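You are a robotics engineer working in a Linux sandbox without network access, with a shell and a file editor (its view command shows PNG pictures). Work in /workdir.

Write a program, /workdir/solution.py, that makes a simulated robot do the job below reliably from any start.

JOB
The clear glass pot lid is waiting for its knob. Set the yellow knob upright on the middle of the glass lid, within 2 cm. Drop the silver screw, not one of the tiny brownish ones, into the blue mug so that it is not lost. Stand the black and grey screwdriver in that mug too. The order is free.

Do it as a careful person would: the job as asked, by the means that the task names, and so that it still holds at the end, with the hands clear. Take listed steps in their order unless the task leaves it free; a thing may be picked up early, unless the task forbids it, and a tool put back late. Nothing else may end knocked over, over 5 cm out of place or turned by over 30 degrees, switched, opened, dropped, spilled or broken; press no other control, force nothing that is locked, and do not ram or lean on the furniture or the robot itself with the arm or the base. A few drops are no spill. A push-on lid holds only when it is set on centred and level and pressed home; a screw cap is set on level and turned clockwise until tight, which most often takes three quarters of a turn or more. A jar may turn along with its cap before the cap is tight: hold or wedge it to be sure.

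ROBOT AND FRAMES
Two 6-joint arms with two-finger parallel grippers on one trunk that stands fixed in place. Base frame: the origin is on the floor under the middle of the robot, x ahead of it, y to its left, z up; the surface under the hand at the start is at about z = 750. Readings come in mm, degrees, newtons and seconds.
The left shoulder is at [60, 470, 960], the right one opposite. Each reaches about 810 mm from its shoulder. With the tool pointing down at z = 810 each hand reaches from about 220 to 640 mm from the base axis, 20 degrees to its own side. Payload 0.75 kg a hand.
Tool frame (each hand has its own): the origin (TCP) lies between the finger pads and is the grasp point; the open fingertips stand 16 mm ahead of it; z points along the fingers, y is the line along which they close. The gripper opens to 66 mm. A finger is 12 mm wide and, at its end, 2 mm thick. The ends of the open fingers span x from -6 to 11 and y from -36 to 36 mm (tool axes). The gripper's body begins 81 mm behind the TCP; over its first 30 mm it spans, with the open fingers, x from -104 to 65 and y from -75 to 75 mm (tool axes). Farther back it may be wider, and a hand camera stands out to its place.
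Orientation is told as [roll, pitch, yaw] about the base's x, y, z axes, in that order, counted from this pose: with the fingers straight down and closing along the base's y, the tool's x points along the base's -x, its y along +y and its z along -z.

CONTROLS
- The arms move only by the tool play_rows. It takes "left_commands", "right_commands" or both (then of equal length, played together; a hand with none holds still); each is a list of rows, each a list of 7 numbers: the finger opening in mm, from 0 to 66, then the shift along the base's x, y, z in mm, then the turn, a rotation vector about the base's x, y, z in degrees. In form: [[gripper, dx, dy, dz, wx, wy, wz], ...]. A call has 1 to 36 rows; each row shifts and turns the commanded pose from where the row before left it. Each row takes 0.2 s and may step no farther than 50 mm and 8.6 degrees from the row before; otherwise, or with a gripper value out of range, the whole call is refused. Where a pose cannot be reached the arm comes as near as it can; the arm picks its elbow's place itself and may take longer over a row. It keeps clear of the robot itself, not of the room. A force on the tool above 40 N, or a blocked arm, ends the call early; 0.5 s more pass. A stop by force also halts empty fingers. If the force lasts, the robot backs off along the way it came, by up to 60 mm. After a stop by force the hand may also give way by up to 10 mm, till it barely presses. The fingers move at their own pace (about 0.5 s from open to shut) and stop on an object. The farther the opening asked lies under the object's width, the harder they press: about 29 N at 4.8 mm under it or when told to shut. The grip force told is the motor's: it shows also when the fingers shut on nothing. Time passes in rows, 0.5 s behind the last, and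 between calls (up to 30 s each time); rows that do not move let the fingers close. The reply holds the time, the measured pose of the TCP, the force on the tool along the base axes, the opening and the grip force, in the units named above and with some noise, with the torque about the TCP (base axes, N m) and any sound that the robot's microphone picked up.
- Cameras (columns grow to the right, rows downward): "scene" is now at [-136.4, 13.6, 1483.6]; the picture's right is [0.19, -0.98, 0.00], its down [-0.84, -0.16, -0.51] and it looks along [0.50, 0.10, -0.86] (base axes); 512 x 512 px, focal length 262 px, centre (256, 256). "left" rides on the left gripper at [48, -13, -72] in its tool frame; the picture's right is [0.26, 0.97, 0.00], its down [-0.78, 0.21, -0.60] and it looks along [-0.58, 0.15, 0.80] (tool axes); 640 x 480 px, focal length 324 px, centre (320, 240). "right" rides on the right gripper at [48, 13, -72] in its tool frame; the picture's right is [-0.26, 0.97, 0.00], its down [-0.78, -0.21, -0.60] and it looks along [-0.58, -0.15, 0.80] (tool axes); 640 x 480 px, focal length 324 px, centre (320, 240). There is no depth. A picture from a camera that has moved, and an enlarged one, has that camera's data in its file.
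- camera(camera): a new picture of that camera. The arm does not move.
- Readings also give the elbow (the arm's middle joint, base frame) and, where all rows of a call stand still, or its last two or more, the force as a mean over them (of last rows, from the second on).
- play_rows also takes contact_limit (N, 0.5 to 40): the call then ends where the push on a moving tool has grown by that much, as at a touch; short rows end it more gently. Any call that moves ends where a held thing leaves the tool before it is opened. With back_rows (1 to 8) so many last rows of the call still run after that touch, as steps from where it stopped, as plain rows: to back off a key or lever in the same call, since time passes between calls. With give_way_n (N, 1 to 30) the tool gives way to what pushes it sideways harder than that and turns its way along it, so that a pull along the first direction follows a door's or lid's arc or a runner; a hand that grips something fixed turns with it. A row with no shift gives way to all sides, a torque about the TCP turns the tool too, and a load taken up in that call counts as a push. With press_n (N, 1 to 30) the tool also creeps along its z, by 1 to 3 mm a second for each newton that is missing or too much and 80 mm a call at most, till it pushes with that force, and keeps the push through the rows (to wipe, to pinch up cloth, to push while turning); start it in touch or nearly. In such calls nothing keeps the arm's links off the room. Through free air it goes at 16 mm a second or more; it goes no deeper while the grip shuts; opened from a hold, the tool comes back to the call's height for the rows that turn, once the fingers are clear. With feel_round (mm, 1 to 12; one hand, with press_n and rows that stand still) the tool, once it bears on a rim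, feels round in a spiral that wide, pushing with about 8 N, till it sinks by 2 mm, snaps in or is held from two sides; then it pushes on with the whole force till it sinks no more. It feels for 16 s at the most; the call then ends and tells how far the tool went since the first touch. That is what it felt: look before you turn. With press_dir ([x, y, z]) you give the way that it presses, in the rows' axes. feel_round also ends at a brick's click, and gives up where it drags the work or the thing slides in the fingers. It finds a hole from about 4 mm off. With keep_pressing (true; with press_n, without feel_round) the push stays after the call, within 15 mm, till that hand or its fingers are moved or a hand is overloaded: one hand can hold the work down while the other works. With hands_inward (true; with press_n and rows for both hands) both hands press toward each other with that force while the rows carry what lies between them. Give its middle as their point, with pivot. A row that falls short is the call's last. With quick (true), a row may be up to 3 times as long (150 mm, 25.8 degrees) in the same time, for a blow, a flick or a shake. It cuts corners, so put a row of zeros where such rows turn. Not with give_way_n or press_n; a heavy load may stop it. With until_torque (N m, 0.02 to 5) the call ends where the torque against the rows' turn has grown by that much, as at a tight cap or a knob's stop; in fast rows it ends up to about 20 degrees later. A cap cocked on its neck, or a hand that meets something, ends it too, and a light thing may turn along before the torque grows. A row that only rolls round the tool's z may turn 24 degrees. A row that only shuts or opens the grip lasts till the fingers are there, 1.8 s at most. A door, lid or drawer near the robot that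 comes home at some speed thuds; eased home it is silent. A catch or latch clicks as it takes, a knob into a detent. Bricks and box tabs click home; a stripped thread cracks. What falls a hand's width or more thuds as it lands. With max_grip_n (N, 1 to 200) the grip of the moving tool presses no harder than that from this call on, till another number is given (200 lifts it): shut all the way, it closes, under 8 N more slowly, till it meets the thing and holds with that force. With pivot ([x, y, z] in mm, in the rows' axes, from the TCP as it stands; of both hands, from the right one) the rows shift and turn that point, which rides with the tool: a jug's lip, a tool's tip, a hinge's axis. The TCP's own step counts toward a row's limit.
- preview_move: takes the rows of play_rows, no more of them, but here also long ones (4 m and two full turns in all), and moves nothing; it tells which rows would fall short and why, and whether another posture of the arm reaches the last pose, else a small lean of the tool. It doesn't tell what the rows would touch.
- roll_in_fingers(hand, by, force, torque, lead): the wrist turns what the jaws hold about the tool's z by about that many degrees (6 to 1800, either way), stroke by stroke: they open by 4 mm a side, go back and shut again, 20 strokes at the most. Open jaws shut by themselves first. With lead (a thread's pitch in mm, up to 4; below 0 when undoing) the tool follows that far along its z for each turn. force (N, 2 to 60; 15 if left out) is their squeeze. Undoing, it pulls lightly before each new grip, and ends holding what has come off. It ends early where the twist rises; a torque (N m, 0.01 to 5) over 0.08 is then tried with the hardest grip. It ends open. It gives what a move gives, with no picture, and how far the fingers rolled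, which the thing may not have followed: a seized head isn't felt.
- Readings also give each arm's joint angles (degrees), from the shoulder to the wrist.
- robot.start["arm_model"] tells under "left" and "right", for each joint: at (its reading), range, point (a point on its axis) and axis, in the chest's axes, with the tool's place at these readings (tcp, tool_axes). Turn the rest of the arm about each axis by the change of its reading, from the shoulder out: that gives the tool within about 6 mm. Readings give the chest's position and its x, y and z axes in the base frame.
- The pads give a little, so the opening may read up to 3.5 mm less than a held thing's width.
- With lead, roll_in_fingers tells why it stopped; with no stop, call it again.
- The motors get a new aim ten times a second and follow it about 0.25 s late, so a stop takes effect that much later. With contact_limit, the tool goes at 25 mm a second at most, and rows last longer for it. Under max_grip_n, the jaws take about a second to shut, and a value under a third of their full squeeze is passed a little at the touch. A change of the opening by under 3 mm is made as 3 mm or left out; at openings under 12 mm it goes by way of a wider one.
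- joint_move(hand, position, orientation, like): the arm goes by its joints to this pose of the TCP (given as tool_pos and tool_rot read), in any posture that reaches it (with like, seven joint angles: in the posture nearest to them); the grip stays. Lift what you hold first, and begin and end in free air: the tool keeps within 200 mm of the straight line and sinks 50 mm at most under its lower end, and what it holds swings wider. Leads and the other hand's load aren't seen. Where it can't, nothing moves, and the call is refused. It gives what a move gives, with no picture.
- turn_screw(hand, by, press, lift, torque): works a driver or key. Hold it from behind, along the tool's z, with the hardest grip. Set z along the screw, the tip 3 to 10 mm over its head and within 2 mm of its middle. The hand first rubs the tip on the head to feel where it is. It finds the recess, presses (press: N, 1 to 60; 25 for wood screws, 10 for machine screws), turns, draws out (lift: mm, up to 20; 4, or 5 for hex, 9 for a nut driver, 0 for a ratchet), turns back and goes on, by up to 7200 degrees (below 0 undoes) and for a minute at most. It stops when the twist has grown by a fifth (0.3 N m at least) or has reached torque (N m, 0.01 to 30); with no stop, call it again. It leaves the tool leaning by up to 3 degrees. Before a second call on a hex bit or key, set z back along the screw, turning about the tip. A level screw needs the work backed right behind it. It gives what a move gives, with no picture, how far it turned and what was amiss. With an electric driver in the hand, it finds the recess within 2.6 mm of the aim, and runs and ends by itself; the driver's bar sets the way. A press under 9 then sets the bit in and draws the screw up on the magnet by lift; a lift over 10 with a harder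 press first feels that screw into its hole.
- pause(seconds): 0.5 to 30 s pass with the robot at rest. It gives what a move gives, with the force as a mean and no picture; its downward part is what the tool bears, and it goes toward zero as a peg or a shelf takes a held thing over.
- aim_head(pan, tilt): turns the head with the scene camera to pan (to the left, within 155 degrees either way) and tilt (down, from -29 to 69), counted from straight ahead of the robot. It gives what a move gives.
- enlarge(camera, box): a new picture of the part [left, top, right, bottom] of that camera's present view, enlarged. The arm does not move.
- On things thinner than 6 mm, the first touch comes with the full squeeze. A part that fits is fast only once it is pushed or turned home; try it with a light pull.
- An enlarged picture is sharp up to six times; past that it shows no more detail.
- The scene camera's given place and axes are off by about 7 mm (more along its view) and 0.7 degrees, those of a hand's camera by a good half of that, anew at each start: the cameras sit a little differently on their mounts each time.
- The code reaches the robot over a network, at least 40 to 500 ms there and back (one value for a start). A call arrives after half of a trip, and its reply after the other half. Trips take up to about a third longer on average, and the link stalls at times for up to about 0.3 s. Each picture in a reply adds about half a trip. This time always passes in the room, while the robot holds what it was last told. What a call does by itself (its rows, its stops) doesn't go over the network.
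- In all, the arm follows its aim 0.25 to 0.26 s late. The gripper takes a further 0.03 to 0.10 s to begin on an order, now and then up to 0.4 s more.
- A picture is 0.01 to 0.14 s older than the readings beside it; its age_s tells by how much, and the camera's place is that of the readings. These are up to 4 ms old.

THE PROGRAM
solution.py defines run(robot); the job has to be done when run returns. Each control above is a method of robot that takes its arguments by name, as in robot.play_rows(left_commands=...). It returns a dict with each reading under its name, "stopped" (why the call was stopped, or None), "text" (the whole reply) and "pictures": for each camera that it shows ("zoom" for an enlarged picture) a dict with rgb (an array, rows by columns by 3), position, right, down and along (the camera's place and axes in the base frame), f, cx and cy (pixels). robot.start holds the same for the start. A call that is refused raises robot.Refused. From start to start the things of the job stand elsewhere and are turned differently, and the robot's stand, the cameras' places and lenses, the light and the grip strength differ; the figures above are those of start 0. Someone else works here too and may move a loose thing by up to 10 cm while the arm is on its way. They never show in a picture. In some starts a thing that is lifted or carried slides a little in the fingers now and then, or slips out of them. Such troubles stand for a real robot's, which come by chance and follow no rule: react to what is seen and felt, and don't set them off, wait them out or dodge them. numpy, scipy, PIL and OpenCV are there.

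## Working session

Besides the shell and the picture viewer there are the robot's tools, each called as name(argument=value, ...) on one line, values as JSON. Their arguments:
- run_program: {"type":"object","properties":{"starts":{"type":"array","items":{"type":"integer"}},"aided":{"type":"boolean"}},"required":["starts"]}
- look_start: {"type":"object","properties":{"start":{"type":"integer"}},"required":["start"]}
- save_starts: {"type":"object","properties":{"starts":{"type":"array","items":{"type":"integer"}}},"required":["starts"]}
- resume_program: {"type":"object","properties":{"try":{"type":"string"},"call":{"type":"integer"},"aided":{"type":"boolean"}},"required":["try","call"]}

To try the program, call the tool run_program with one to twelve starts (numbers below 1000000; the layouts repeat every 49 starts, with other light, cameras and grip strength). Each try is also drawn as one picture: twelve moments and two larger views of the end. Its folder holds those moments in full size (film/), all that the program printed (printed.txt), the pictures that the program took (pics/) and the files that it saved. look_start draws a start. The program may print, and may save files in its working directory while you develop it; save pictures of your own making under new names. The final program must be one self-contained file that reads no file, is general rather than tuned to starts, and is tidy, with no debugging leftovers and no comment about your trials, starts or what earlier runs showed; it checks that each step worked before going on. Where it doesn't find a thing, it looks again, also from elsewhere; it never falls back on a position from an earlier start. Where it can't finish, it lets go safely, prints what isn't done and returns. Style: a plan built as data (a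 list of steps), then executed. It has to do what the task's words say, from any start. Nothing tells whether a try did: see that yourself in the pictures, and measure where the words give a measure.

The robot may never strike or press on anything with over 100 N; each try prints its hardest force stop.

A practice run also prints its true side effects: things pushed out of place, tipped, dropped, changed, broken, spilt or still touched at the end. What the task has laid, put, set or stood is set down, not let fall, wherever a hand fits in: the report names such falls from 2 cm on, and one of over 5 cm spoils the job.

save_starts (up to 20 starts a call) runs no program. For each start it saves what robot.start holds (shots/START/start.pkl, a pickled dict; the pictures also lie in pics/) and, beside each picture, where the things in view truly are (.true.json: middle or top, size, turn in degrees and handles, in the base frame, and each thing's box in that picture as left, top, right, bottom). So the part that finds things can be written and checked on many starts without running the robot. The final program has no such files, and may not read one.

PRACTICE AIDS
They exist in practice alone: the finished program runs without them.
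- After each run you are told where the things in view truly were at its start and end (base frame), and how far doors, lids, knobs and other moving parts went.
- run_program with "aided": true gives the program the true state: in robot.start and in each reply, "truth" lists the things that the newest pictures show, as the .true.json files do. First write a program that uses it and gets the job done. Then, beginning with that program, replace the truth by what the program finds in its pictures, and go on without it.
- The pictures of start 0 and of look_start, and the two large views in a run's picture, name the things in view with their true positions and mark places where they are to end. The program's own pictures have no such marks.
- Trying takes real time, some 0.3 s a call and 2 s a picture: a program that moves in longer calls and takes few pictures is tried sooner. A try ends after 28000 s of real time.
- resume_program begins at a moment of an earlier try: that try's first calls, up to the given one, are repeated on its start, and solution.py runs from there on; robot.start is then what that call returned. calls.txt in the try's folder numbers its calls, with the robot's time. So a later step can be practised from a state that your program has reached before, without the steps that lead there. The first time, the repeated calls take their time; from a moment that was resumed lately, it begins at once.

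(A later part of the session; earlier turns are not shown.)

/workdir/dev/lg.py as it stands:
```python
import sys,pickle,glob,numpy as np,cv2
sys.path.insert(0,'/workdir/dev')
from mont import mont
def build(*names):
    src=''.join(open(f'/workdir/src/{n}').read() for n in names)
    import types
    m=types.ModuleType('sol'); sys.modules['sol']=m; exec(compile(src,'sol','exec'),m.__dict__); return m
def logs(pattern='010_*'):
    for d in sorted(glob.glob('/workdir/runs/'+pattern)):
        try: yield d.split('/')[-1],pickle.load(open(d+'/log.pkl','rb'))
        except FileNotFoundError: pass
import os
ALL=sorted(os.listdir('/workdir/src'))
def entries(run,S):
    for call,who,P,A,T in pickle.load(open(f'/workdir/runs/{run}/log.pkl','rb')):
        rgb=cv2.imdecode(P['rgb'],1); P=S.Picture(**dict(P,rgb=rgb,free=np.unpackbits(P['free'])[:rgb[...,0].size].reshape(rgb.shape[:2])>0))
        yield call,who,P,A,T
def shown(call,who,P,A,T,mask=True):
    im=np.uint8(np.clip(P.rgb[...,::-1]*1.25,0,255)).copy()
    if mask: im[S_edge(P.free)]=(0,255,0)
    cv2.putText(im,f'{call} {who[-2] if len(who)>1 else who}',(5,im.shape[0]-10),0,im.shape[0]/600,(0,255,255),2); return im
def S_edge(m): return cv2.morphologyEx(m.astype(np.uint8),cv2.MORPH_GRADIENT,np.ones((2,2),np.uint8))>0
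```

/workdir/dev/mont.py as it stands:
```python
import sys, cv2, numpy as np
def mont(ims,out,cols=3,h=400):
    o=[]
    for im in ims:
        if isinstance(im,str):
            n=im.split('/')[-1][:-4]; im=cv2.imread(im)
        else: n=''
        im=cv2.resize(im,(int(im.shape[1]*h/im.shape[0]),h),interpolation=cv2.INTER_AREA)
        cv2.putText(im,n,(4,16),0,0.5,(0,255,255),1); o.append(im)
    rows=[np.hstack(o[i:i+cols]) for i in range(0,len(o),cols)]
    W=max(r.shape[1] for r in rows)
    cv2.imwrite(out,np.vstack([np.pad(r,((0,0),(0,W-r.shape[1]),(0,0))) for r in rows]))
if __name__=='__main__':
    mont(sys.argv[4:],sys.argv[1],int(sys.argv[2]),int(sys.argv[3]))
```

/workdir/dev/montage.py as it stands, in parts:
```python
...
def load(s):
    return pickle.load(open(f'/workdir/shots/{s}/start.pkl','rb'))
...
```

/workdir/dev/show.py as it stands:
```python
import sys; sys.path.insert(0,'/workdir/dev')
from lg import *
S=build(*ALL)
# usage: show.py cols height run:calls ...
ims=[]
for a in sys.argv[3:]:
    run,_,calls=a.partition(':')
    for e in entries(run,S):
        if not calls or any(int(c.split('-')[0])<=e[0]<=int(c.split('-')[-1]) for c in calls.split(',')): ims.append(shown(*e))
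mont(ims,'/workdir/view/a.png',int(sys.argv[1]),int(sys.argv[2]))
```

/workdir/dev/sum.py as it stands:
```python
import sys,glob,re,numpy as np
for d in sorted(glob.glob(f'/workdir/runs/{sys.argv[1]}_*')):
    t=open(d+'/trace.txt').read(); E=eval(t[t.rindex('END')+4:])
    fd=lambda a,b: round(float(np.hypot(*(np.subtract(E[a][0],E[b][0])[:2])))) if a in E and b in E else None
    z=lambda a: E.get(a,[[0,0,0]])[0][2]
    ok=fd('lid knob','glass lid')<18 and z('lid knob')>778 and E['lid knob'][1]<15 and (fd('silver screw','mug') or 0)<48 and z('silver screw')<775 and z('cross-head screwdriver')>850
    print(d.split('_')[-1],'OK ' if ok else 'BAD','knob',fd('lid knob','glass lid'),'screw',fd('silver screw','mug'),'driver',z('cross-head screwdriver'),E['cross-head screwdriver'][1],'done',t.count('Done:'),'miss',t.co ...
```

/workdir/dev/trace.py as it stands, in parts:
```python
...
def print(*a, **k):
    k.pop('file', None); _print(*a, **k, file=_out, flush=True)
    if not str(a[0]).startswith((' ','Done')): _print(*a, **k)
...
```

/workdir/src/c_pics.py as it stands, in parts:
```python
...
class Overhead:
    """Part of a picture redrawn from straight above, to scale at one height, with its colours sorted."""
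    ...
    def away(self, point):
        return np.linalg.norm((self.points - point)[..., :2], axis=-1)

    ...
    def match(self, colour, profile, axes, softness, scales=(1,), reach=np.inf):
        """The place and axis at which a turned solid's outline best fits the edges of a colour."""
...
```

run_program(starts=[50,54,58,59,64,69,74,75,77,78,79,81], aided=true)

```text
start 50: the program ran to its end; ended at 438 s after 305 calls; force stops 0; side effects: none; picture: runs/027_start50/film.png
truly, at the start (base frame, mm): lid knob middle [455.0, 317.0, 762.0], turned 137.0 degrees; glass lid middle [584.0, 181.0, 761.0], turned 88.0 degrees; silver screw middle [357.0, 197.0, 757.0], turned 71.0 degrees; mug middle [410.0, -108.0, 797.0], turned -90.0 degrees; cross-head screwdriver middle [300.0, -102.0, 762.0], turned 0.0 degrees; round base cover middle [591.0, -8.0, 848.0], turned -90.0 degrees; electric pot middle [560.0, -9.0, 802.0], turned -90.0 degrees; pot switch middle [620.0, 73.0, 826.0], turned to -12.0 degrees (shut -12.0, open 12.0)
truly, at the end (base frame, mm): lid knob middle [588.0, 177.0, 783.0], turned 154.0 degrees; glass lid middle [584.0, 181.0, 761.0], turned 87.0 degrees; silver screw middle [411.0, -66.0, 760.0], turned 104.0 degrees; mug middle [410.0, -108.0, 797.0], turned -90.0 degrees; cross-head screwdriver middle [405.0, -60.0, 867.0], turned 8.0 degrees; power bank middle [466.0, 580.0, 762.0], turned -85.0 degrees; microfibre cloth middle [546.0, -430.0, 772.0], its own corners [[576.0, -342.0, 753.0], [658.0, -510.0, 757.0], [516.0, -510.0, 759.0], [488.0, -350.0, 753.0]], 38% lying open; click pen middle [572.0, 480.0, 758.0], turned -104.0 degrees
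truly, parts that move: pot switch turns from -12 (shut) to 12 (open) degrees: -12 at the start, -12 to -12 on the way, -12 at the end; power bank button slides from 0 (shut) to 1 (open) mm: -0 at the start, -0 to -0 on the way, -0 at the end; pen button slides from 0 (shut) to 5 (open) mm: -0 at the start, -0 to -0 on the way, -0 at the end; cook lever slides from 0 (shut) to 12 (open) mm: -0 at the start, -0 to -0 on the way, -0 at the end; lid latch turns from 0 (shut) to 60 (open) degrees: -0 at the start, -0 to -0 on the way, -0 at the end
Setback: the mug is not where it was.

start 54: the program ran to its end; ended at 283 s after 226 calls; force stops 0; side effects: none; picture: runs/027_start54/film.png
truly, at the start (base frame, mm): lid knob middle [462.0, 374.0, 762.0], turned -34.0 degrees; glass lid middle [433.0, 156.0, 761.0], turned -95.0 degrees; silver screw middle [375.0, -17.0, 757.0], turned 55.0 degrees; mug middle [449.0, -236.0, 797.0], turned -12.0 degrees; cross-head screwdriver middle [350.0, -152.0, 762.0], turned 0.0 degrees; round base cover middle [641.0, -58.0, 848.0], turned -90.0 degrees; black screw middle [641.0, -58.0, 844.0], turned -90.0 degrees; pot switch middle [670.0, 23.0, 826.0], turned to -12.0 degrees (shut -12.0, open 12.0); electric pot middle [610.0, -59.0, 802.0], turned -90.0 degrees
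truly, at the end (base frame, mm): lid knob middle [439.0, 156.0, 783.0], turned 132.0 degrees; glass lid middle [433.0, 156.0, 761.0], turned -95.0 degrees; mug middle [448.0, -234.0, 797.0], turned -19.0 degrees; cross-head screwdriver middle [433.0, -227.0, 869.0], turned -11.0 degrees; power bank middle [516.0, 530.0, 762.0], turned -85.0 degrees; microfibre cloth middle [596.0, -480.0, 772.0], its own corners [[626.0, -392.0, 753.0], [708.0, -560.0, 757.0], [566.0, -560.0, 759.0], [538.0, -400.0, 753.0]], 38% lying open; click pen middle [622.0, 430.0, 758.0], turned -104.0 degrees
truly, parts that move: pot switch turns from -12 (shut) to 12 (open) degrees: -12 at the start, -12 to -12 on the way, -12 at the end; power bank button slides from 0 (shut) to 1 (open) mm: -0 at the start, -0 to -0 on the way, -0 at the end; pen button slides from 0 (shut) to 5 (open) mm: -0 at the start, -0 to -0 on the way, -0 at the end
Setback: the knob is not where it was.

start 58: the program ran to its end; ended at 456 s after 323 calls; force stops 0; side effects: none; picture: runs/027_start58/film.png
truly, at the start (base frame, mm): lid knob middle [367.0, 259.0, 762.0], turned -148.0 degrees; glass lid middle [530.0, 268.0, 761.0], turned -107.0 degrees; mug middle [495.0, -212.0, 797.0], turned -80.0 degrees; cross-head screwdriver middle [350.0, -102.0, 762.0], turned 0.0 degrees; round base cover middle [641.0, -8.0, 848.0], turned -90.0 degrees; electric pot middle [610.0, -9.0, 802.0], turned -90.0 degrees
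truly, at the end (base frame, mm): lid knob middle [534.0, 268.0, 783.0], turned 149.0 degrees; glass lid middle [530.0, 268.0, 761.0], turned -107.0 degrees; silver screw middle [466.0, -189.0, 760.0], turned 3.0 degrees; mug middle [495.0, -212.0, 797.0], turned -80.0 degrees; cross-head screwdriver middle [503.0, -166.0, 867.0], turned -7.0 degrees; power bank middle [516.0, 580.0, 762.0], turned -85.0 degrees; microfibre cloth middle [596.0, -430.0, 772.0], its own corners [[626.0, -342.0, 753.0], [708.0, -510.0, 757.0], [566.0, -510.0, 759.0], [538.0, -350.0, 753.0]], 38% lying open; click pen middle [622.0, 480.0, 758.0], turned -104.0 degrees
truly, parts that move: power bank button slides from 0 (shut) to 1 (open) mm: -0 at the start, -0 to -0 on the way, -0 at the end; pot switch turns from -12 (shut) to 12 (open) degrees: -12 at the start, -12 to -12 on the way, -12 at the end; lid latch turns from 0 (shut) to 60 (open) degrees: -0 at the start, -0 to -0 on the way, -0 at the end; cook lever slides from 0 (shut) to 12 (open) mm: -0 at the start, -0 to -0 on the way, -0 at the end; rice cooker lid turns from 0 (shut) to 93 (open) degrees: -0 at the start, -0 to -0 on the way, -0 at the end
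Setback: the right arm was stopped: stopped in row 7 (right hand): the held thing left the tool; the commanded pose is now the measured one.
Setback: the load slipped out of the fingers.

start 59: the program ran to its end; ended at 376 s after 289 calls; force stops 0; side effects: none; picture: runs/027_start59/film.png
truly, at the start (base frame, mm): lid knob middle [378.0, 448.0, 762.0], turned -180.0 degrees; glass lid middle [593.0, 226.0, 761.0], turned 118.0 degrees; mug middle [552.0, -212.0, 797.0], turned -68.0 degrees; cross-head screwdriver middle [350.0, -102.0, 762.0], turned 0.0 degrees; round base cover middle [641.0, -8.0, 848.0], turned -90.0 degrees; black screw middle [641.0, -8.0, 844.0], turned -90.0 degrees; electric pot middle [610.0, -9.0, 802.0], turned -90.0 degrees; pot switch middle [670.0, 73.0, 826.0], turned to -12.0 degrees (shut -12.0, open 12.0)
truly, at the end (base frame, mm): lid knob middle [599.0, 224.0, 783.0], turned 151.0 degrees; glass lid middle [593.0, 226.0, 761.0], turned 118.0 degrees; silver screw middle [562.0, -187.0, 760.0], turned 116.0 degrees; mug middle [552.0, -207.0, 797.0], turned -76.0 degrees; cross-head screwdriver middle [518.0, -194.0, 866.0], turned -97.0 degrees; power bank middle [516.0, 579.0, 762.0], turned -85.0 degrees; microfibre cloth middle [596.0, -430.0, 772.0], its own corners [[626.0, -342.0, 753.0], [708.0, -510.0, 757.0], [566.0, -511.0, 759.0], [538.0, -350.0, 753.0]], 38% lying open; click pen middle [622.0, 480.0, 758.0], turned -104.0 degrees
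truly, parts that move: pot switch turns from -12 (shut) to 12 (open) degrees: -12 at the start, -12 to -12 on the way, -12 at the end; power bank button slides from 0 (shut) to 1 (open) mm: -0 at the start, -0 to -0 on the way, -0 at the end; pen button slides from 0 (shut) to 5 (open) mm: -0 at the start, -0 to -0 on the way, -0 at the end; rice cooker lid turns from 0 (shut) to 93 (open) degrees: -0 at the start, -0 to -0 on the way, -0 at the end; lid latch turns from 0 (shut) to 60 (open) degrees: -0 at the start, -0 to -0 on the way, -0 at the end; cook lever slides from 0 (shut) to 12 (open) mm: -0 at the start, -0 to -0 on the way, -0 at the end

start 64: the program ran to its end; ended at 485 s after 285 calls; force stops 0; side effects: none; picture: runs/027_start64/film.png
truly, at the start (base frame, mm): lid knob middle [235.0, 397.0, 762.0], turned -48.0 degrees; glass lid middle [561.0, 244.0, 761.0], turned 21.0 degrees; silver screw middle [407.0, -17.0, 757.0], turned 64.0 degrees; mug middle [463.0, -187.0, 797.0], turned -28.0 degrees; cross-head screwdriver middle [300.0, -102.0, 762.0], turned 0.0 degrees; round base cover middle [591.0, -8.0, 848.0], turned -90.0 degrees; black screw middle [591.0, -8.0, 844.0], turned -90.0 degrees; electric pot middle [560.0, -9.0, 802.0], turned -90.0 degrees; pot switch middle [620.0, 73.0, 826.0], turned to -12.0 degrees (shut -12.0, open 12.0); lid latch middle [763.0, -159.0, 922.0], turned to -0.0 degrees (shut 0.0, open 60.0)
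truly, at the end (base frame, mm): lid knob middle [562.0, 245.0, 783.0], turned 149.0 degrees; glass lid middle [561.0, 244.0, 761.0], turned 21.0 degrees; mug middle [463.0, -187.0, 797.0], turned -28.0 degrees; cross-head screwdriver middle [460.0, -152.0, 866.0], turned -30.0 degrees; power bank middle [466.0, 580.0, 762.0], turned -85.0 degrees; microfibre cloth middle [546.0, -430.0, 772.0], its own corners [[576.0, -342.0, 753.0], [658.0, -510.0, 757.0], [516.0, -510.0, 759.0], [488.0, -350.0, 753.0]], 38% lying open; click pen middle [572.0, 480.0, 758.0], turned -104.0 degrees
truly, parts that move: pot switch turns from -12 (shut) to 12 (open) degrees: -12 at the start, -12 to -12 on the way, -12 at the end; lid latch turns from 0 (shut) to 60 (open) degrees: -0 at the start, -0 to -0 on the way, -0 at the end; power bank button slides from 0 (shut) to 1 (open) mm: -0 at the start, -0 to -0 on the way, -0 at the end; pen button slides from 0 (shut) to 5 (open) mm: -0 at the start, -0 to -0 on the way, -0 at the end; cook lever slides from 0 (shut) to 12 (open) mm: -0 at the start, -0 to -0 on the way, -0 at the end; rice cooker lid turns from 0 (shut) to 93 (open) degrees: -0 at the start, -0 to -0 on the way, -0 at the end
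Setback: the screw is not where it was.
Setback: the right arm was stopped: stopped in row 7 (right hand): the held thing left the tool; the commanded pose is now the measured one.
Setback: the load slipped out of the fingers.

start 69: the program ran to its end; ended at 320 s after 215 calls; force stops 0; side effects: none; picture: runs/027_start69/film.png
truly, at the start (base frame, mm): lid knob middle [380.0, 315.0, 762.0], turned 164.0 degrees; glass lid middle [528.0, 125.0, 761.0], turned -179.0 degrees; silver screw middle [397.0, -82.0, 757.0], turned -99.0 degrees; mug middle [460.0, -158.0, 797.0], turned -90.0 degrees; cross-head screwdriver middle [350.0, -152.0, 762.0], turned 0.0 degrees; round base cover middle [641.0, -58.0, 848.0], turned -90.0 degrees; pot switch middle [670.0, 23.0, 826.0], turned to -12.0 degrees (shut -12.0, open 12.0); electric pot middle [610.0, -59.0, 802.0], turned -90.0 degrees
truly, at the end (base frame, mm): lid knob middle [529.0, 123.0, 783.0], turned 148.0 degrees; glass lid middle [528.0, 125.0, 761.0], turned -179.0 degrees; mug middle [460.0, -158.0, 797.0], turned -91.0 degrees; cross-head screwdriver middle [474.0, -151.0, 869.0], turned 1.0 degrees; power bank middle [516.0, 529.0, 762.0], turned -85.0 degrees; microfibre cloth middle [596.0, -480.0, 772.0], its own corners [[626.0, -392.0, 753.0], [708.0, -560.0, 757.0], [566.0, -561.0, 759.0], [538.0, -400.0, 753.0]], 38% lying open; click pen middle [622.0, 430.0, 758.0], turned -104.0 degrees
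truly, parts that move: pot switch turns from -12 (shut) to 12 (open) degrees: -12 at the start, -12 to -12 on the way, -12 at the end; power bank button slides from 0 (shut) to 1 (open) mm: -0 at the start, -0 to -0 on the way, -0 at the end; pen button slides from 0 (shut) to 5 (open) mm: -0 at the start, -0 to -0 on the way, -0 at the end; cook lever slides from 0 (shut) to 12 (open) mm: -0 at the start, -0 to -0 on the way, -0 at the end; lid latch turns from 0 (shut) to 60 (open) degrees: -0 at the start, -0 to -0 on the way, -0 at the end
Setback: the knob is not where it was.

start 74: the program ran to its end; ended at 285 s after 229 calls; force stops 0; side effects: none; picture: runs/027_start74/film.png
truly, at the start (base frame, mm): lid knob middle [349.0, 198.0, 762.0], turned 0.0 degrees; glass lid middle [588.0, 213.0, 761.0], turned -96.0 degrees; silver screw middle [504.0, 3.0, 757.0], turned 147.0 degrees; mug middle [544.0, -233.0, 797.0], turned 146.0 degrees; cross-head screwdriver middle [400.0, -152.0, 762.0], turned 0.0 degrees
truly, at the end (base frame, mm): lid knob middle [593.0, 211.0, 783.0], turned -31.0 degrees; glass lid middle [588.0, 213.0, 761.0], turned -96.0 degrees; mug middle [544.0, -233.0, 797.0], turned 146.0 degrees; cross-head screwdriver middle [568.0, -214.0, 868.0], turned -15.0 degrees; power bank middle [566.0, 530.0, 762.0], turned -85.0 degrees
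truly, parts that move: power bank button slides from 0 (shut) to 1 (open) mm: -0 at the start, -0 to -0 on the way, -0 at the end; pot switch turns from -12 (shut) to 12 (open) degrees: -12 at the start, -12 to -12 on the way, -12 at the end; cook lever slides from 0 (shut) to 12 (open) mm: -0 at the start, -0 to -0 on the way, -0 at the end; rice cooker lid turns from 0 (shut) to 93 (open) degrees: -0 at the start, -0 to -0 on the way, -0 at the end; lid latch turns from 0 (shut) to 60 (open) degrees: -0 at the start, -0 to -0 on the way, -0 at the end

start 75: the program ran to its end; ended at 390 s after 288 calls; force stops 0; side effects: none; picture: runs/027_start75/film.png
truly, at the start (base frame, mm): lid knob middle [466.0, 413.0, 762.0], turned 78.0 degrees; glass lid middle [580.0, 229.0, 761.0], turned 1.0 degrees; mug middle [484.0, -190.0, 797.0], turned -91.0 degrees; cross-head screwdriver middle [400.0, -102.0, 762.0], turned 0.0 degrees; round base cover middle [691.0, -8.0, 848.0], turned -90.0 degrees; electric pot middle [660.0, -9.0, 802.0], turned -90.0 degrees
truly, at the end (base frame, mm): lid knob middle [583.0, 226.0, 783.0], turned 146.0 degrees; glass lid middle [580.0, 229.0, 761.0], turned 1.0 degrees; silver screw middle [497.0, -146.0, 760.0], turned 47.0 degrees; mug middle [483.0, -189.0, 797.0], turned -93.0 degrees; cross-head screwdriver middle [496.0, -177.0, 869.0], turned -1.0 degrees; power bank middle [566.0, 580.0, 762.0], turned -85.0 degrees
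truly, parts that move: power bank button slides from 0 (shut) to 1 (open) mm: -0 at the start, -0 to -0 on the way, -0 at the end; pot switch turns from -12 (shut) to 12 (open) degrees: -12 at the start, -12 to -12 on the way, -12 at the end; cook lever slides from 0 (shut) to 12 (open) mm: -0 at the start, -0 to -0 on the way, -0 at the end; lid latch turns from 0 (shut) to 60 (open) degrees: -0 at the start, -0 to -0 on the way, -0 at the end

start 77: the program ran to its end; ended at 435 s after 273 calls; force stops 0; side effects: none; picture: runs/027_start77/film.png
truly, at the start (base frame, mm): lid knob middle [230.0, 403.0, 762.0], turned 60.0 degrees; glass lid middle [507.0, 231.0, 761.0], turned 138.0 degrees; silver screw middle [300.0, 126.0, 757.0], turned 22.0 degrees; mug middle [499.0, -185.0, 797.0], turned -81.0 degrees; cross-head screwdriver middle [300.0, -102.0, 762.0], turned 0.0 degrees; click pen middle [572.0, 480.0, 758.0], turned -104.0 degrees; round base cover middle [591.0, -8.0, 848.0], turned -90.0 degrees; power bank middle [466.0, 580.0, 762.0], turned -85.0 degrees; electric pot middle [560.0, -9.0, 802.0], turned -90.0 degrees; power bank button middle [476.0, 637.0, 775.0], slid to -0.0 (shut 0.0, open 1.0)
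truly, at the end (base frame, mm): lid knob middle [502.0, 232.0, 783.0], turned 154.0 degrees; glass lid middle [507.0, 231.0, 761.0], turned 138.0 degrees; mug middle [500.0, -185.0, 797.0], turned -80.0 degrees; cross-head screwdriver middle [493.0, -168.0, 869.0], turned -33.0 degrees; power bank middle [466.0, 580.0, 762.0], turned -85.0 degrees; microfibre cloth middle [546.0, -430.0, 772.0], its own corners [[576.0, -342.0, 753.0], [658.0, -510.0, 757.0], [516.0, -510.0, 759.0], [488.0, -350.0, 753.0]], 38% lying open; click pen middle [572.0, 480.0, 758.0], turned -104.0 degrees
truly, parts that move: power bank button slides from 0 (shut) to 1 (open) mm: -0 at the start, -0 to -0 on the way, -0 at the end; pen button slides from 0 (shut) to 5 (open) mm: -0 at the start, -0 to -0 on the way, -0 at the end; rice cooker lid turns from 0 (shut) to 93 (open) degrees: -0 at the start, -0 to -0 on the way, -0 at the end; lid latch turns from 0 (shut) to 60 (open) degrees: -0 at the start, -0 to -0 on the way, -0 at the end; cook lever slides from 0 (shut) to 12 (open) mm: -0 at the start, -0 to -0 on the way, -0 at the end
Setback: the screw is not where it was.

start 78: the program ran to its end; ended at 492 s after 360 calls; force stops 0; side effects: none; picture: runs/027_start78/film.png
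truly, at the start (base frame, mm): lid knob middle [474.0, 378.0, 762.0], turned -55.0 degrees; glass lid middle [622.0, 163.0, 761.0], turned 23.0 degrees; silver screw middle [497.0, 74.0, 757.0], turned 60.0 degrees; mug middle [571.0, -238.0, 797.0], turned -85.0 degrees; cross-head screwdriver middle [400.0, -152.0, 762.0], turned 0.0 degrees; round base cover middle [691.0, -58.0, 848.0], turned -90.0 degrees; electric pot middle [660.0, -59.0, 802.0], turned -90.0 degrees
truly, at the end (base frame, mm): lid knob middle [630.0, 156.0, 783.0], turned -26.0 degrees; glass lid middle [622.0, 163.0, 761.0], turned 23.0 degrees; silver screw middle [585.0, -207.0, 760.0], turned -56.0 degrees; mug middle [571.0, -238.0, 797.0], turned -85.0 degrees; cross-head screwdriver middle [593.0, -199.0, 865.0], turned -56.0 degrees; power bank middle [566.0, 530.0, 762.0], turned -85.0 degrees
truly, parts that move: power bank button slides from 0 (shut) to 1 (open) mm: -0 at the start, -0 to -0 on the way, -0 at the end; pen button slides from 0 (shut) to 5 (open) mm: -0 at the start, -0 to -0 on the way, -0 at the end; pot switch turns from -12 (shut) to 12 (open) degrees: -12 at the start, -12 to -12 on the way, -12 at the end; cook lever slides from 0 (shut) to 12 (open) mm: -0 at the start, -0 to -0 on the way, -0 at the end; lid latch turns from 0 (shut) to 60 (open) degrees: -0 at the start, -0 to -0 on the way, -0 at the end; rice cooker lid turns from 0 (shut) to 93 (open) degrees: -0 at the start, -0 to -0 on the way, -0 at the end
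Setback: the screwdriver and the mug are not both in view.

start 79: the program ran to its end; ended at 383 s after 297 calls; force stops 0; side effects: none; picture: runs/027_start79/film.png
truly, at the start (base frame, mm): lid knob middle [376.0, 353.0, 762.0], turned -36.0 degrees; glass lid middle [589.0, 210.0, 761.0], turned 116.0 degrees; silver screw middle [443.0, 181.0, 757.0], turned 58.0 degrees; mug middle [585.0, -227.0, 797.0], turned -65.0 degrees; cross-head screwdriver middle [400.0, -152.0, 762.0], turned 0.0 degrees; round base cover middle [691.0, -58.0, 848.0], turned -90.0 degrees; electric pot middle [660.0, -59.0, 802.0], turned -90.0 degrees
truly, at the end (base frame, mm): lid knob middle [591.0, 207.0, 783.0], turned 148.0 degrees; glass lid middle [589.0, 210.0, 761.0], turned 116.0 degrees; silver screw middle [579.0, -218.0, 760.0], turned -31.0 degrees; mug middle [585.0, -227.0, 797.0], turned -64.0 degrees; cross-head screwdriver middle [567.0, -210.0, 869.0], turned -56.0 degrees; power bank middle [566.0, 530.0, 762.0], turned -85.0 degrees
truly, parts that move: power bank button slides from 0 (shut) to 1 (open) mm: -0 at the start, -0 to -0 on the way, -0 at the end; pen button slides from 0 (shut) to 5 (open) mm: -0 at the start, -0 to -0 on the way, -0 at the end; pot switch turns from -12 (shut) to 12 (open) degrees: -12 at the start, -12 to -12 on the way, -12 at the end; rice cooker lid turns from 0 (shut) to 93 (open) degrees: -0 at the start, -0 to -0 on the way, -0 at the end; cook lever slides from 0 (shut) to 12 (open) mm: -0 at the start, -0 to -0 on the way, -0 at the end; lid latch turns from 0 (shut) to 60 (open) degrees: -0 at the start, -0 to -0 on the way, -0 at the end
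Setback: the knob is not where it was.

start 81: the program ran to its end; ended at 390 s after 287 calls; force stops 0; side effects: none; picture: runs/027_start81/film.png
truly, at the start (base frame, mm): lid knob middle [337.0, 410.0, 762.0], turned 45.0 degrees; glass lid middle [450.0, 230.0, 761.0], turned 112.0 degrees; mug middle [592.0, -198.0, 797.0], turned -26.0 degrees; cross-head screwdriver middle [400.0, -102.0, 762.0], turned 0.0 degrees; round base cover middle [691.0, -8.0, 848.0], turned -90.0 degrees; electric pot middle [660.0, -9.0, 802.0], turned -90.0 degrees; pot switch middle [720.0, 73.0, 826.0], turned to -12.0 degrees (shut -12.0, open 12.0)
truly, at the end (base frame, mm): lid knob middle [454.0, 224.0, 783.0], turned -37.0 degrees; glass lid middle [450.0, 230.0, 761.0], turned 112.0 degrees; silver screw middle [581.0, -189.0, 760.0], turned 151.0 degrees; mug middle [592.0, -198.0, 797.0], turned -26.0 degrees; cross-head screwdriver middle [598.0, -166.0, 872.0], turned -34.0 degrees; power bank middle [566.0, 579.0, 762.0], turned -85.0 degrees
truly, parts that move: pot switch turns from -12 (shut) to 12 (open) degrees: -12 at the start, -12 to -12 on the way, -12 at the end; power bank button slides from 0 (shut) to 1 (open) mm: -0 at the start, -0 to -0 on the way, -0 at the end; pen button slides from 0 (shut) to 5 (open) mm: -0 at the start, -0 to -0 on the way, -0 at the end; lid latch turns from 0 (shut) to 60 (open) degrees: -0 at the start, -0 to -0 on the way, -0 at the end; cook lever slides from 0 (shut) to 12 (open) mm: -0 at the start, -0 to -0 on the way, -0 at the end; rice cooker lid turns from 0 (shut) to 93 (open) degrees: -0 at the start, -0 to -0 on the way, -0 at the end
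```

```bash
cd /workdir && python3 dev/sum.py 027; grep -h -B7 -A3 "Setback: the mug\|Setback: the screwdriver" runs/027_start50/trace.txt runs/027_start78/trace.txt | cut -c1-170; for s in 54 59; do echo == $s; grep -A40 "upright yaw" runs/027_start$s/trace.txt | cut -c1-170 | head -22; grep "true mug" runs/027_start$s/trace.txt; done; for s in 58 64; do echo == $s; grep -B6 "Setback: the right" runs/027_start$s/trace.txt | cut -c1-130; done
```

```text
start50 OK  knob 6 screw 42 driver 867.0 163 done 3 miss 1 speck ['0.050', '0.062', '0.049', '0.062', '0.275'] touch [775, 799, 765, 765, 765, 765, 765, 765, 771, 910]
start54 OK  knob 6 screw 6 driver 869.0 180 done 3 miss 0 speck ['0.401'] touch [774, 802, 767, 767, 766, 909]
start58 OK  knob 4 screw 37 driver 867.0 162 done 3 miss 1 speck ['0.296'] touch [773, 797, 766, 767, 766, 765, 766, 767, 769, 766, 909]
start59 OK  knob 6 screw 22 driver 866.0 159 done 3 miss 1 speck ['0.372'] touch [774, 800, 768, 771, 770, 768, 768, 769, 764, 914]
start64 OK  knob 1 screw 20 driver 866.0 160 done 3 miss 1 speck ['0.256'] touch [776, 804, 766, 766, 766, 769, 770, 905]
start69 OK  knob 2 screw 25 driver 869.0 180 done 3 miss 0 speck ['0.385'] touch [774, 801, 771, 771, 767, 920]
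start74 OK  knob 5 screw 22 driver 868.0 163 done 3 miss 0 speck ['0.260'] touch [775, 802, 772, 777, 786, 771, 770, 910]
start75 OK  knob 4 screw 45 driver 869.0 180 done 3 miss 2 speck ['0.219'] touch [776, 803, 776, 776, 776, 769, 769, 768, 768, 769, 910]
start77 OK  knob 5 screw 36 driver 869.0 180 done 3 miss 1 speck ['0.225'] touch [774, 801, 771, 768, 768, 765, 896]
start78 OK  knob 11 screw 34 driver 865.0 158 done 3 miss 0 speck ['0.272'] touch [772, 799, 768, 766, 764, 766, 765, 767, 765, 765, 767, 768, 771, 904]
start79 OK  knob 4 screw 11 driver 869.0 180 done 3 miss 0 speck ['0.246'] touch [774, 803, 767, 767, 767, 765, 765, 767, 895]
start81 OK  knob 7 screw 14 driver 872.0 163 done 3 miss 1 speck ['0.361'] touch [774, 802, 772, 772, 771, 765, 767, 766, 766, 907]
   pinch shift (tool axes) [0.3 3.1 0. ] width 5.1
      [125] true silver screw [358.0, 200.0, 783.0] yaw 71.0 tilt 4
      [126] true silver screw [356.0, 199.0, 888.0] yaw 70.0 tilt 5
   choose left 36.8 [-60  26   0]
      [128] true silver screw [355.0, 200.0, 902.0] yaw 70.0 tilt 5
      [129] true silver screw [399.0, -34.0, 930.0] yaw 49.0 tilt 25
   [130] find_mug None
Setback: the mug is not where it was.
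   [131] grip left 0 -> 4.7 at [398.6 -35.6 934.8]
      [132] true silver screw [358.0, 197.0, 891.0] yaw 68.0 tilt 6
      [133] true silver screw [359.0, 199.0, 787.0] yaw 69.0 tilt 5
--
   pinch shift (tool axes) [-0. -3. -0.] width 4.5
      [278] true cross-head screwdriver [405.0, -151.0, 784.0] yaw 1.0 tilt 89
      [279] true cross-head screwdriver [405.0, -146.0, 908.0] yaw -14.0 tilt 132
   upright yaw 55 az 25
      [280] true cross-head screwdriver [601.0, -210.0, 999.0] yaw -55.0 tilt 148
   [281] find_held_driver None
   [281] find_mug [ 582. -226.  845.] ax [0. 0. 1.] s0.90 v1.00
Setback: the screwdriver and the mug are not both in view.
   [282] grip right 0 -> 4.5 at [ 588.8 -214.  1025.2]
      [283] true cross-head screwdriver [405.0, -146.0, 907.0] yaw -14.0 tilt 132
      [284] true cross-head screwdriver [406.0, -152.0, 786.0] yaw -5.0 tilt 103
== 54
   upright yaw 61 az 31
      [194] true cross-head screwdriver [448.0, -212.0, 991.0] yaw -10.0 tilt 165
   [195] find_held_driver [ 451.6 -225.2 1018.9] ax [-0.1 -0.2  1. ] s0.64 v1.00
   [195] find_mug [ 437. -237.  845.] ax [0. 0. 1.] s0.88 v1.00
      [196] true cross-head screwdriver [431.0, -223.0, 984.0] yaw -11.0 tilt 172
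      [197] true cross-head screwdriver [431.0, -220.0, 985.0] yaw -11.0 tilt 172
   [198] find_held_driver [ 435.8 -223.7 1016.1] ax [0.1 0.1 1. ] s0.68 v1.00
   [198] find_mug [ 437. -237.  845.] ax [0. 0. 1.] s0.78 v1.00
      [199] true cross-head screwdriver [438.0, -220.0, 985.0] yaw -11.0 tilt 172
   [200] find_held_driver [ 442.  -223.7 1016.4] ax [0.1 0.1 1. ] s0.68 v1.00
   [200] find_mug [ 437. -237.  845.] ax [0. 0. 1.] s0.78 v1.00
      [201] true cross-head screwdriver [441.0, -220.0, 940.0] yaw -11.0 tilt 172
      [202] true cross-head screwdriver [440.0, -219.0, 893.0] yaw -11.0 tilt 172
      [205] true cross-head screwdriver [441.0, -219.0, 886.0] yaw -11.0 tilt 173
      [206] true cross-head screwdriver [442.0, -220.0, 883.0] yaw -11.0 tilt 172
      [209] true cross-head screwdriver [439.0, -220.0, 877.0] yaw -11.0 tilt 172
      [210] true cross-head screwdriver [440.0, -220.0, 873.0] yaw -11.0 tilt 172
   [216] touch None [ 445.4 -218.3  908.9] z/lag/F 912.2/-1/-5 911.2/0/-3 908.8/-0/-4 908.7/2/-3 908.9/5/-1 909.0/7/2 908.9/-0/-3
      [217] true cross-head screwdriver [436.0, -226.0, 870.0] yaw -11.0 tilt 179
   [217] grip right 36 -> 35.7 at [ 445.3 -218.8  908.6]
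      [218] true cross-head screwdriver [433.0, -227.0, 869.0] yaw -11.0 tilt 180
   [226] find_mug [ 437. -237.  845.] ax [0. 0. 1.] s0.84 v1.00
== 59
   upright yaw 60 az 30
      [263] true cross-head screwdriver [555.0, -160.0, 985.0] yaw -24.0 tilt 173
   [264] find_held_driver [ 549.  -150.5 1023.3] ax [0.1 0.2 1. ] s0.65 v1.00
   [264] find_mug [ 549. -190.  845.] ax [0. 0. 1.] s0.78 v1.00
      [265] true cross-head screwdriver [561.0, -183.0, 979.0] yaw -24.0 tilt 172
   [267] find_held_driver [ 557.5 -172.3 1016.7] ax [0.1 0.2 1. ] s0.63 v1.00
   [267] find_mug [ 549. -190.  845.] ax [0. 0. 1.] s0.78 v1.00
      [268] true cross-head screwdriver [565.0, -177.0, 938.0] yaw -24.0 tilt 174
      [269] true cross-head screwdriver [566.0, -179.0, 888.0] yaw -25.0 tilt 174
      [273] true cross-head screwdriver [567.0, -178.0, 882.0] yaw -25.0 tilt 174
      [274] true cross-head screwdriver [567.0, -180.0, 877.0] yaw -25.0 tilt 174
      [279] true silver screw [561.0, -187.0, 761.0] yaw 110.0 tilt 93
   [279] touch None [ 568.6 -192.1  914.4] z/lag/F 920.2/2/-3 915.5/-0/-3 915.4/2/-3 914.3/3/-3 914.2/6/-0 914.0/8/1 914.4/0/-4
      [280] true silver screw [562.0, -187.0, 760.0] yaw 116.0 tilt 80
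      [280] true cross-head screwdriver [518.0, -194.0, 866.0] yaw -97.0 tilt 159
   [280] grip right 36 -> 36.5 at [ 567.7 -192.2  913.6]
   [289] find_mug [ 552. -186.  845.] ax [0. 0. 1.] s0.87 v1.00
   [289] detail 0.137
   [289] find_driver None
   [289] find_lid [590. 228. 752.] ax [0. 0. 1.] s0.99 v1.00
   [289] find_knob [597. 226. 775.] ax [-0.9  0.4  0. ] s0.83 v1.00
Done: the knob stands on the middle of the lid
      [215] true mug [552.0, -210.0, 799.0] yaw -68.0 tilt 2
      [217] true mug [551.0, -210.0, 797.0] yaw -70.0 tilt 0
== 58
   [244] find_driver [348. -77. 762.] ax [-0.  1.  0.] s0.64 v0.68
   [246] find_driver [349. -77. 762.] ax [-0.  1.  0.] s0.60 v0.65
   [256] touch None [349.1 -69.7 769. ] z/lag/F 772.6/-0/-0 770.6/0/-0 768.7/0/-0 768.3/2/1 768.5/5/4 768.5/7/7 769.0/0/-0
   [258] grip right 0 -> 4.9 at [348.8 -69.9 767.2]
   pinch shift (tool axes) [-0.1  0.4  1.2] width 4.8
      [260] stopped stopped in row 7 (right hand): the held thing left the tool; the commanded pose  {'left_tool_pos': [250.9, 470
Setback: the right arm was stopped: stopped in row 7 (right hand): the held thing left the tool; the commanded pose is now the mea
== 64
   [211] grip right 0 -> 4.8 at [306.1 -69.8 769.1]
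   pinch shift (tool axes) [ 0.1 -0.5  0.4] width 4.8
      [213] true cross-head screwdriver [300.0, -103.0, 784.0] yaw -1.0 tilt 88
      [214] true cross-head screwdriver [311.0, -46.0, 762.0] yaw 1.0 tilt 88
      [214] stopped stopped in row 7 (right hand): the held thing left the tool; the commanded pose  {'left_tool_pos': [248.5, 470
      [214] MISS right [0.3 1.5 7.1] at [304.9 -72.3 922.9] lead [0.3 0.9 0.3 0.1 0.1 0.5] [-0.  -1.4 -0.4 -0.2 -0.1 -0.1]
Setback: the right arm was stopped: stopped in row 7 (right hand): the held thing left the tool; the commanded pose is now the mea
```

```bash
cd /workdir && grep -B12 -A8 "\[215\] true mug" runs/027_start59/trace.txt | cut -c1-170; python3 - <<'E'
import sys; sys.path.insert(0,'dev')
from lg import *
for run in ('027_start54','027_start59','027_start75'):
    last=None
    for call,who,P,A,T in pickle.load(open(f'runs/{run}/log.pkl','rb')):
        m=T.get('mug'); 
        if m and (m['centre'],m['yaw'])!=last: last=(m['centre'],m['yaw']); print(run,call,who,last)
E
python3 dev/show.py 3 360 027_start50:130 027_start59:205-214 027_start54:140-165
```

```text
   pinch shift (tool axes) [-0.2 -1.   0.2] width 7.2
      [205] true silver screw [287.0, 17.0, 775.0] yaw 68.0 tilt 78
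      [206] true silver screw [287.0, 16.0, 883.0] yaw 68.0 tilt 78
   choose right 2.0 [30 14  0]
      [208] true silver screw [287.0, 16.0, 894.0] yaw 68.0 tilt 78
      [209] true silver screw [514.0, -218.0, 919.0] yaw 130.0 tilt 70
   [210] find_mug [ 553. -184.  845.] ax [0. 0. 1.] s0.49 v0.57
   choose right 2.0 [30 14  0]
      [212] true silver screw [532.0, -203.0, 874.0] yaw 130.0 tilt 70
   [213] find_mug [ 550. -187.  845.] ax [0. 0. 1.] s0.47 v0.55
      [214] true silver screw [541.0, -197.0, 862.0] yaw 130.0 tilt 69
      [215] true silver screw [555.0, -189.0, 804.0] yaw 130.0 tilt 69
      [215] true mug [552.0, -210.0, 799.0] yaw -68.0 tilt 2
      [216] true silver screw [557.0, -190.0, 761.0] yaw 126.0 tilt 82
   [216] grip right 16 -> 15.7 at [ 559.1 -182.5  822.2]
      [217] true mug [551.0, -210.0, 797.0] yaw -70.0 tilt 0
   [225] find_mug [ 549. -190.  845.] ax [0. 0. 1.] s0.88 v1.00
   [228] find_mug [ 543. -184.  845.] ax [0. 0. 1.] s0.89 v0.96
   [228] speck 0.372
   [237] find_mug [ 549. -190.  845.] ax [0. 0. 1.] s0.88 v1.00
   [237] find_driver [352. -71. 762.] ax [-0.  1.  0.] s0.81 v1.00
027_start54 9 ['calibrate', '<genexpr>', 'sweep'] ([449.0, -236.0, 797.0], -12.0)
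027_start54 195 ['run', 'carry_out', 'stand_driver'] ([448.0, -234.0, 797.0], -19.0)
027_start59 9 ['calibrate', '<genexpr>', 'sweep'] ([552.0, -212.0, 797.0], -68.0)
027_start59 225 ['carry_out', 'start_afresh', 'survey'] ([551.0, -210.0, 797.0], -70.0)
027_start59 289 ['carry_out', 'start_afresh', 'survey'] ([552.0, -207.0, 797.0], -76.0)
027_start75 9 ['calibrate', '<genexpr>', 'sweep'] ([484.0, -190.0, 797.0], -91.0)
027_start75 225 ['carry_out', 'start_afresh', 'survey'] ([483.0, -189.0, 797.0], -93.0)
```

View /workdir/view/a.png

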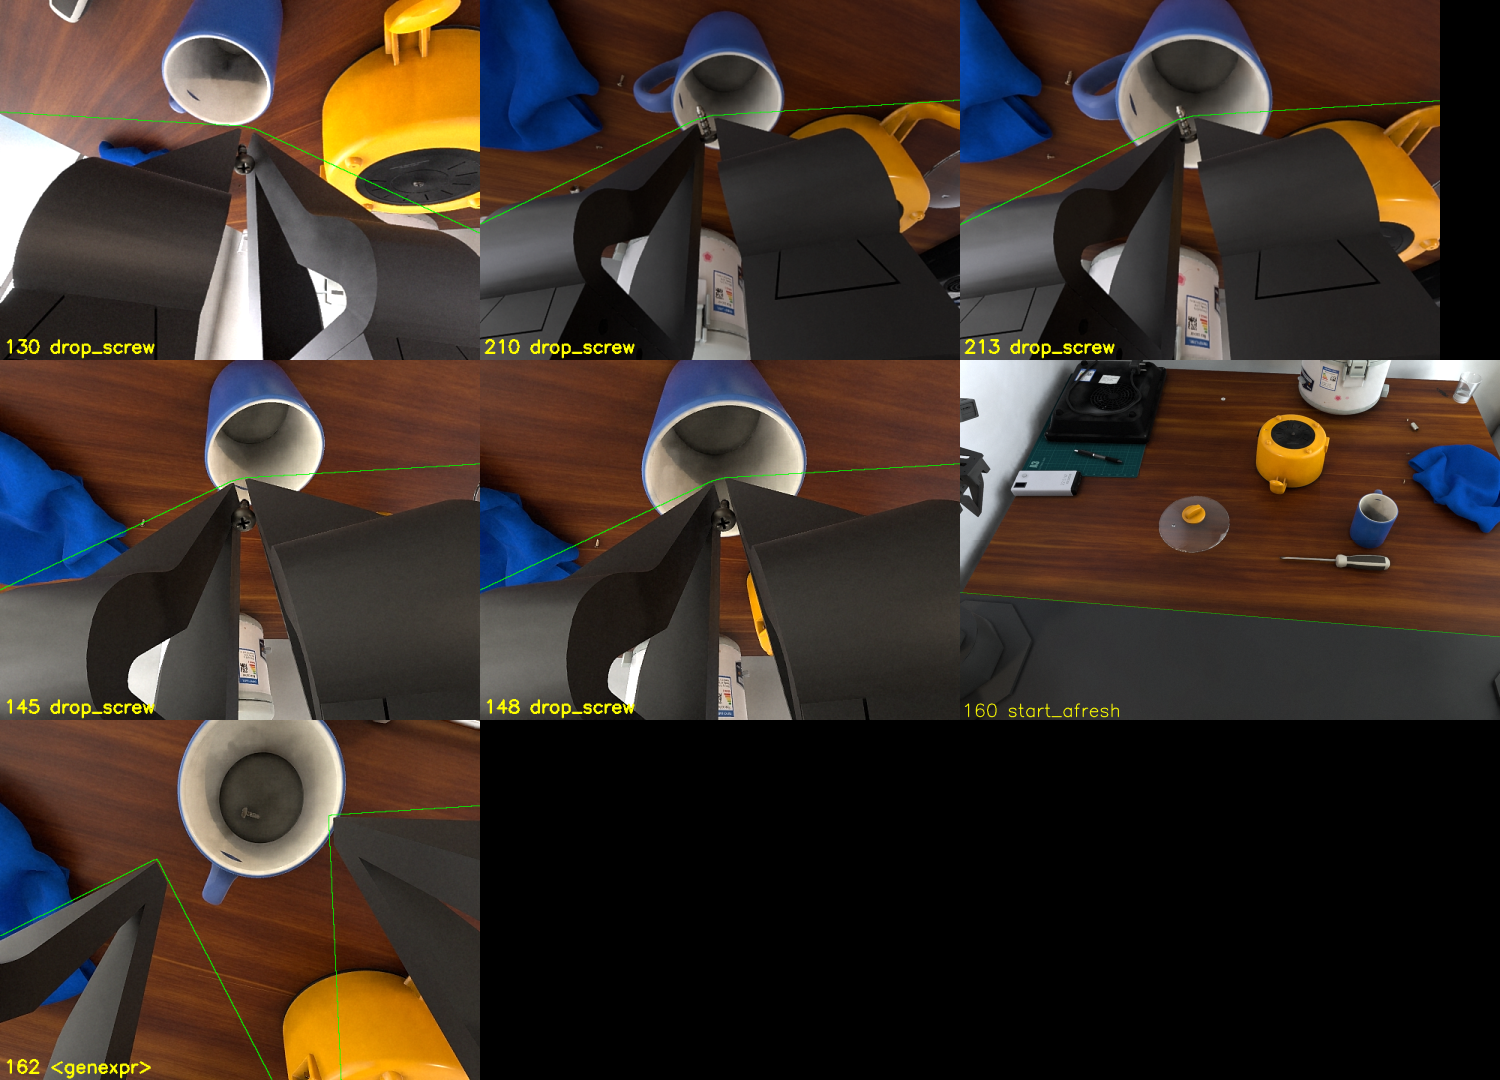

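```bash
cd /workdir && python3 - <<'E'
import sys; sys.path.insert(0,'dev')
from lg import *
from scipy import ndimage
S=build(*ALL)
for call,who,P,A,T in entries('027_start50',S):
    if call==130:
        print(A[1],P.position,T['mug'])
        v=S.Overhead(P,np.array([420,-80,845.]),170,1.0)
        by=ndimage.distance_transform_edt(v.blue<0.5)<85
        for sc in (0.84,.88,.92,.96,1,1.04,1.1): print(sc,v.match(v.grey*by,S.MUG_MOUTH,[S.UP],6,[sc]))
        print(v.wood, v.warmth[v.away(v.match(v.grey*by,S.MUG_MOUTH,[S.UP],6,[.9]).point)<30].mean())
E
grep -B22 "upright yaw" runs/027_start54/trace.txt | cut -c1-150; python3 dev/show.py 3 330 027_start54:171-194
```

```text
[398.6 -35.6 934.1] [350.43565666  21.15755609 978.20240598] {'name': 'mug', 'centre': [410.0, -108.0, 797.0], 'size': [116.0, 78.0, 95.0], 'yaw': -90.0, 'tilt': 0, 'foot_top_z': [750.0, 845.0], 'handles': [[410.0, -162.0, 805.0]]}
0.84 Find(point=array([414., -82., 845.]), axis=array([0., 0., 1.]), score=0.30714553594589233, in_view=0.9668909311294556)
0.88 Find(point=array([413., -84., 845.]), axis=array([0., 0., 1.]), score=0.35205182433128357, in_view=0.941289484500885)
0.92 Find(point=array([411., -85., 845.]), axis=array([0., 0., 1.]), score=0.4398781955242157, in_view=0.931900143623352)
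0.96 Find(point=array([410., -86., 845.]), axis=array([0., 0., 1.]), score=0.4874459505081177, in_view=0.9027890563011169)
1 Find(point=array([410., -89., 845.]), axis=array([0., 0., 1.]), score=0.4405937194824219, in_view=0.8355763554573059)
1.04 Find(point=array([410., -91., 845.]), axis=array([0., 0., 1.]), score=0.38056477904319763, in_view=0.7964262366294861)
1.1 Find(point=array([409., -94., 845.]), axis=array([0., 0., 1.]), score=0.30612048506736755, in_view=0.7602214813232422)
0.48757028579711914 0.0830843
      [147] true silver screw [415.0, -239.0, 884.0] yaw 25.0 tilt 15
   [148] find_mug [ 433. -228.  845.] ax [0. 0. 1.] s0.45 v0.52
      [149] true silver screw [426.0, -232.0, 872.0] yaw 26.0 tilt 15
      [150] true silver screw [440.0, -227.0, 818.0] yaw 25.0 tilt 15
      [151] true silver screw [443.0, -237.0, 760.0] yaw -174.0 tilt 79
   [151] grip right 13 -> 13.3 at [ 441.  -223.4  823.3]
   [160] find_mug [ 436. -240.  845.] ax [0. 0. 1.] s0.86 v1.00
   [162] find_mug [ 432. -230.  845.] ax [0. 0. 1.] s0.65 v0.75
   [162] speck 0.401
   [170] find_mug [ 436. -240.  845.] ax [0. 0. 1.] s0.86 v1.00
   [170] find_driver [ 351. -130.  762.] ax [-0.  1.  0.] s0.72 v1.00
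   choose right 14.4 [ 92. -20.   0.]
   [173] find_driver [ 347. -117.  762.] ax [-0.1  1.   0. ] s0.65 v0.73
   choose right 14.5 [ 94. -20.   0.]
   [176] find_driver [ 348. -117.  762.] ax [-0.1  1.   0. ] s0.61 v0.66
   [178] find_driver [ 348. -118.  762.] ax [-0.1  1.   0. ] s0.59 v0.62
   [188] touch None [ 347.9 -112.1  766.1] z/lag/F 768.9/-0/1 766.2/-1/-1 765.9/1/-0 765.9/4/3 765.8/6/5 765.9/8/12 766.1/0/1
      [190] true cross-head screwdriver [347.0, -152.0, 762.0] yaw 2.0 tilt 88
   [190] grip right 0 -> 4.8 at [ 344.1 -111.1  765.5]
   pinch shift (tool axes) [-1.1  3.8 -0.2] width 4.8
      [192] true cross-head screwdriver [345.0, -153.0, 776.0] yaw 1.0 tilt 98
      [193] true cross-head screwdriver [343.0, -150.0, 910.0] yaw 9.0 tilt 114
   upright yaw 61 az 31
```

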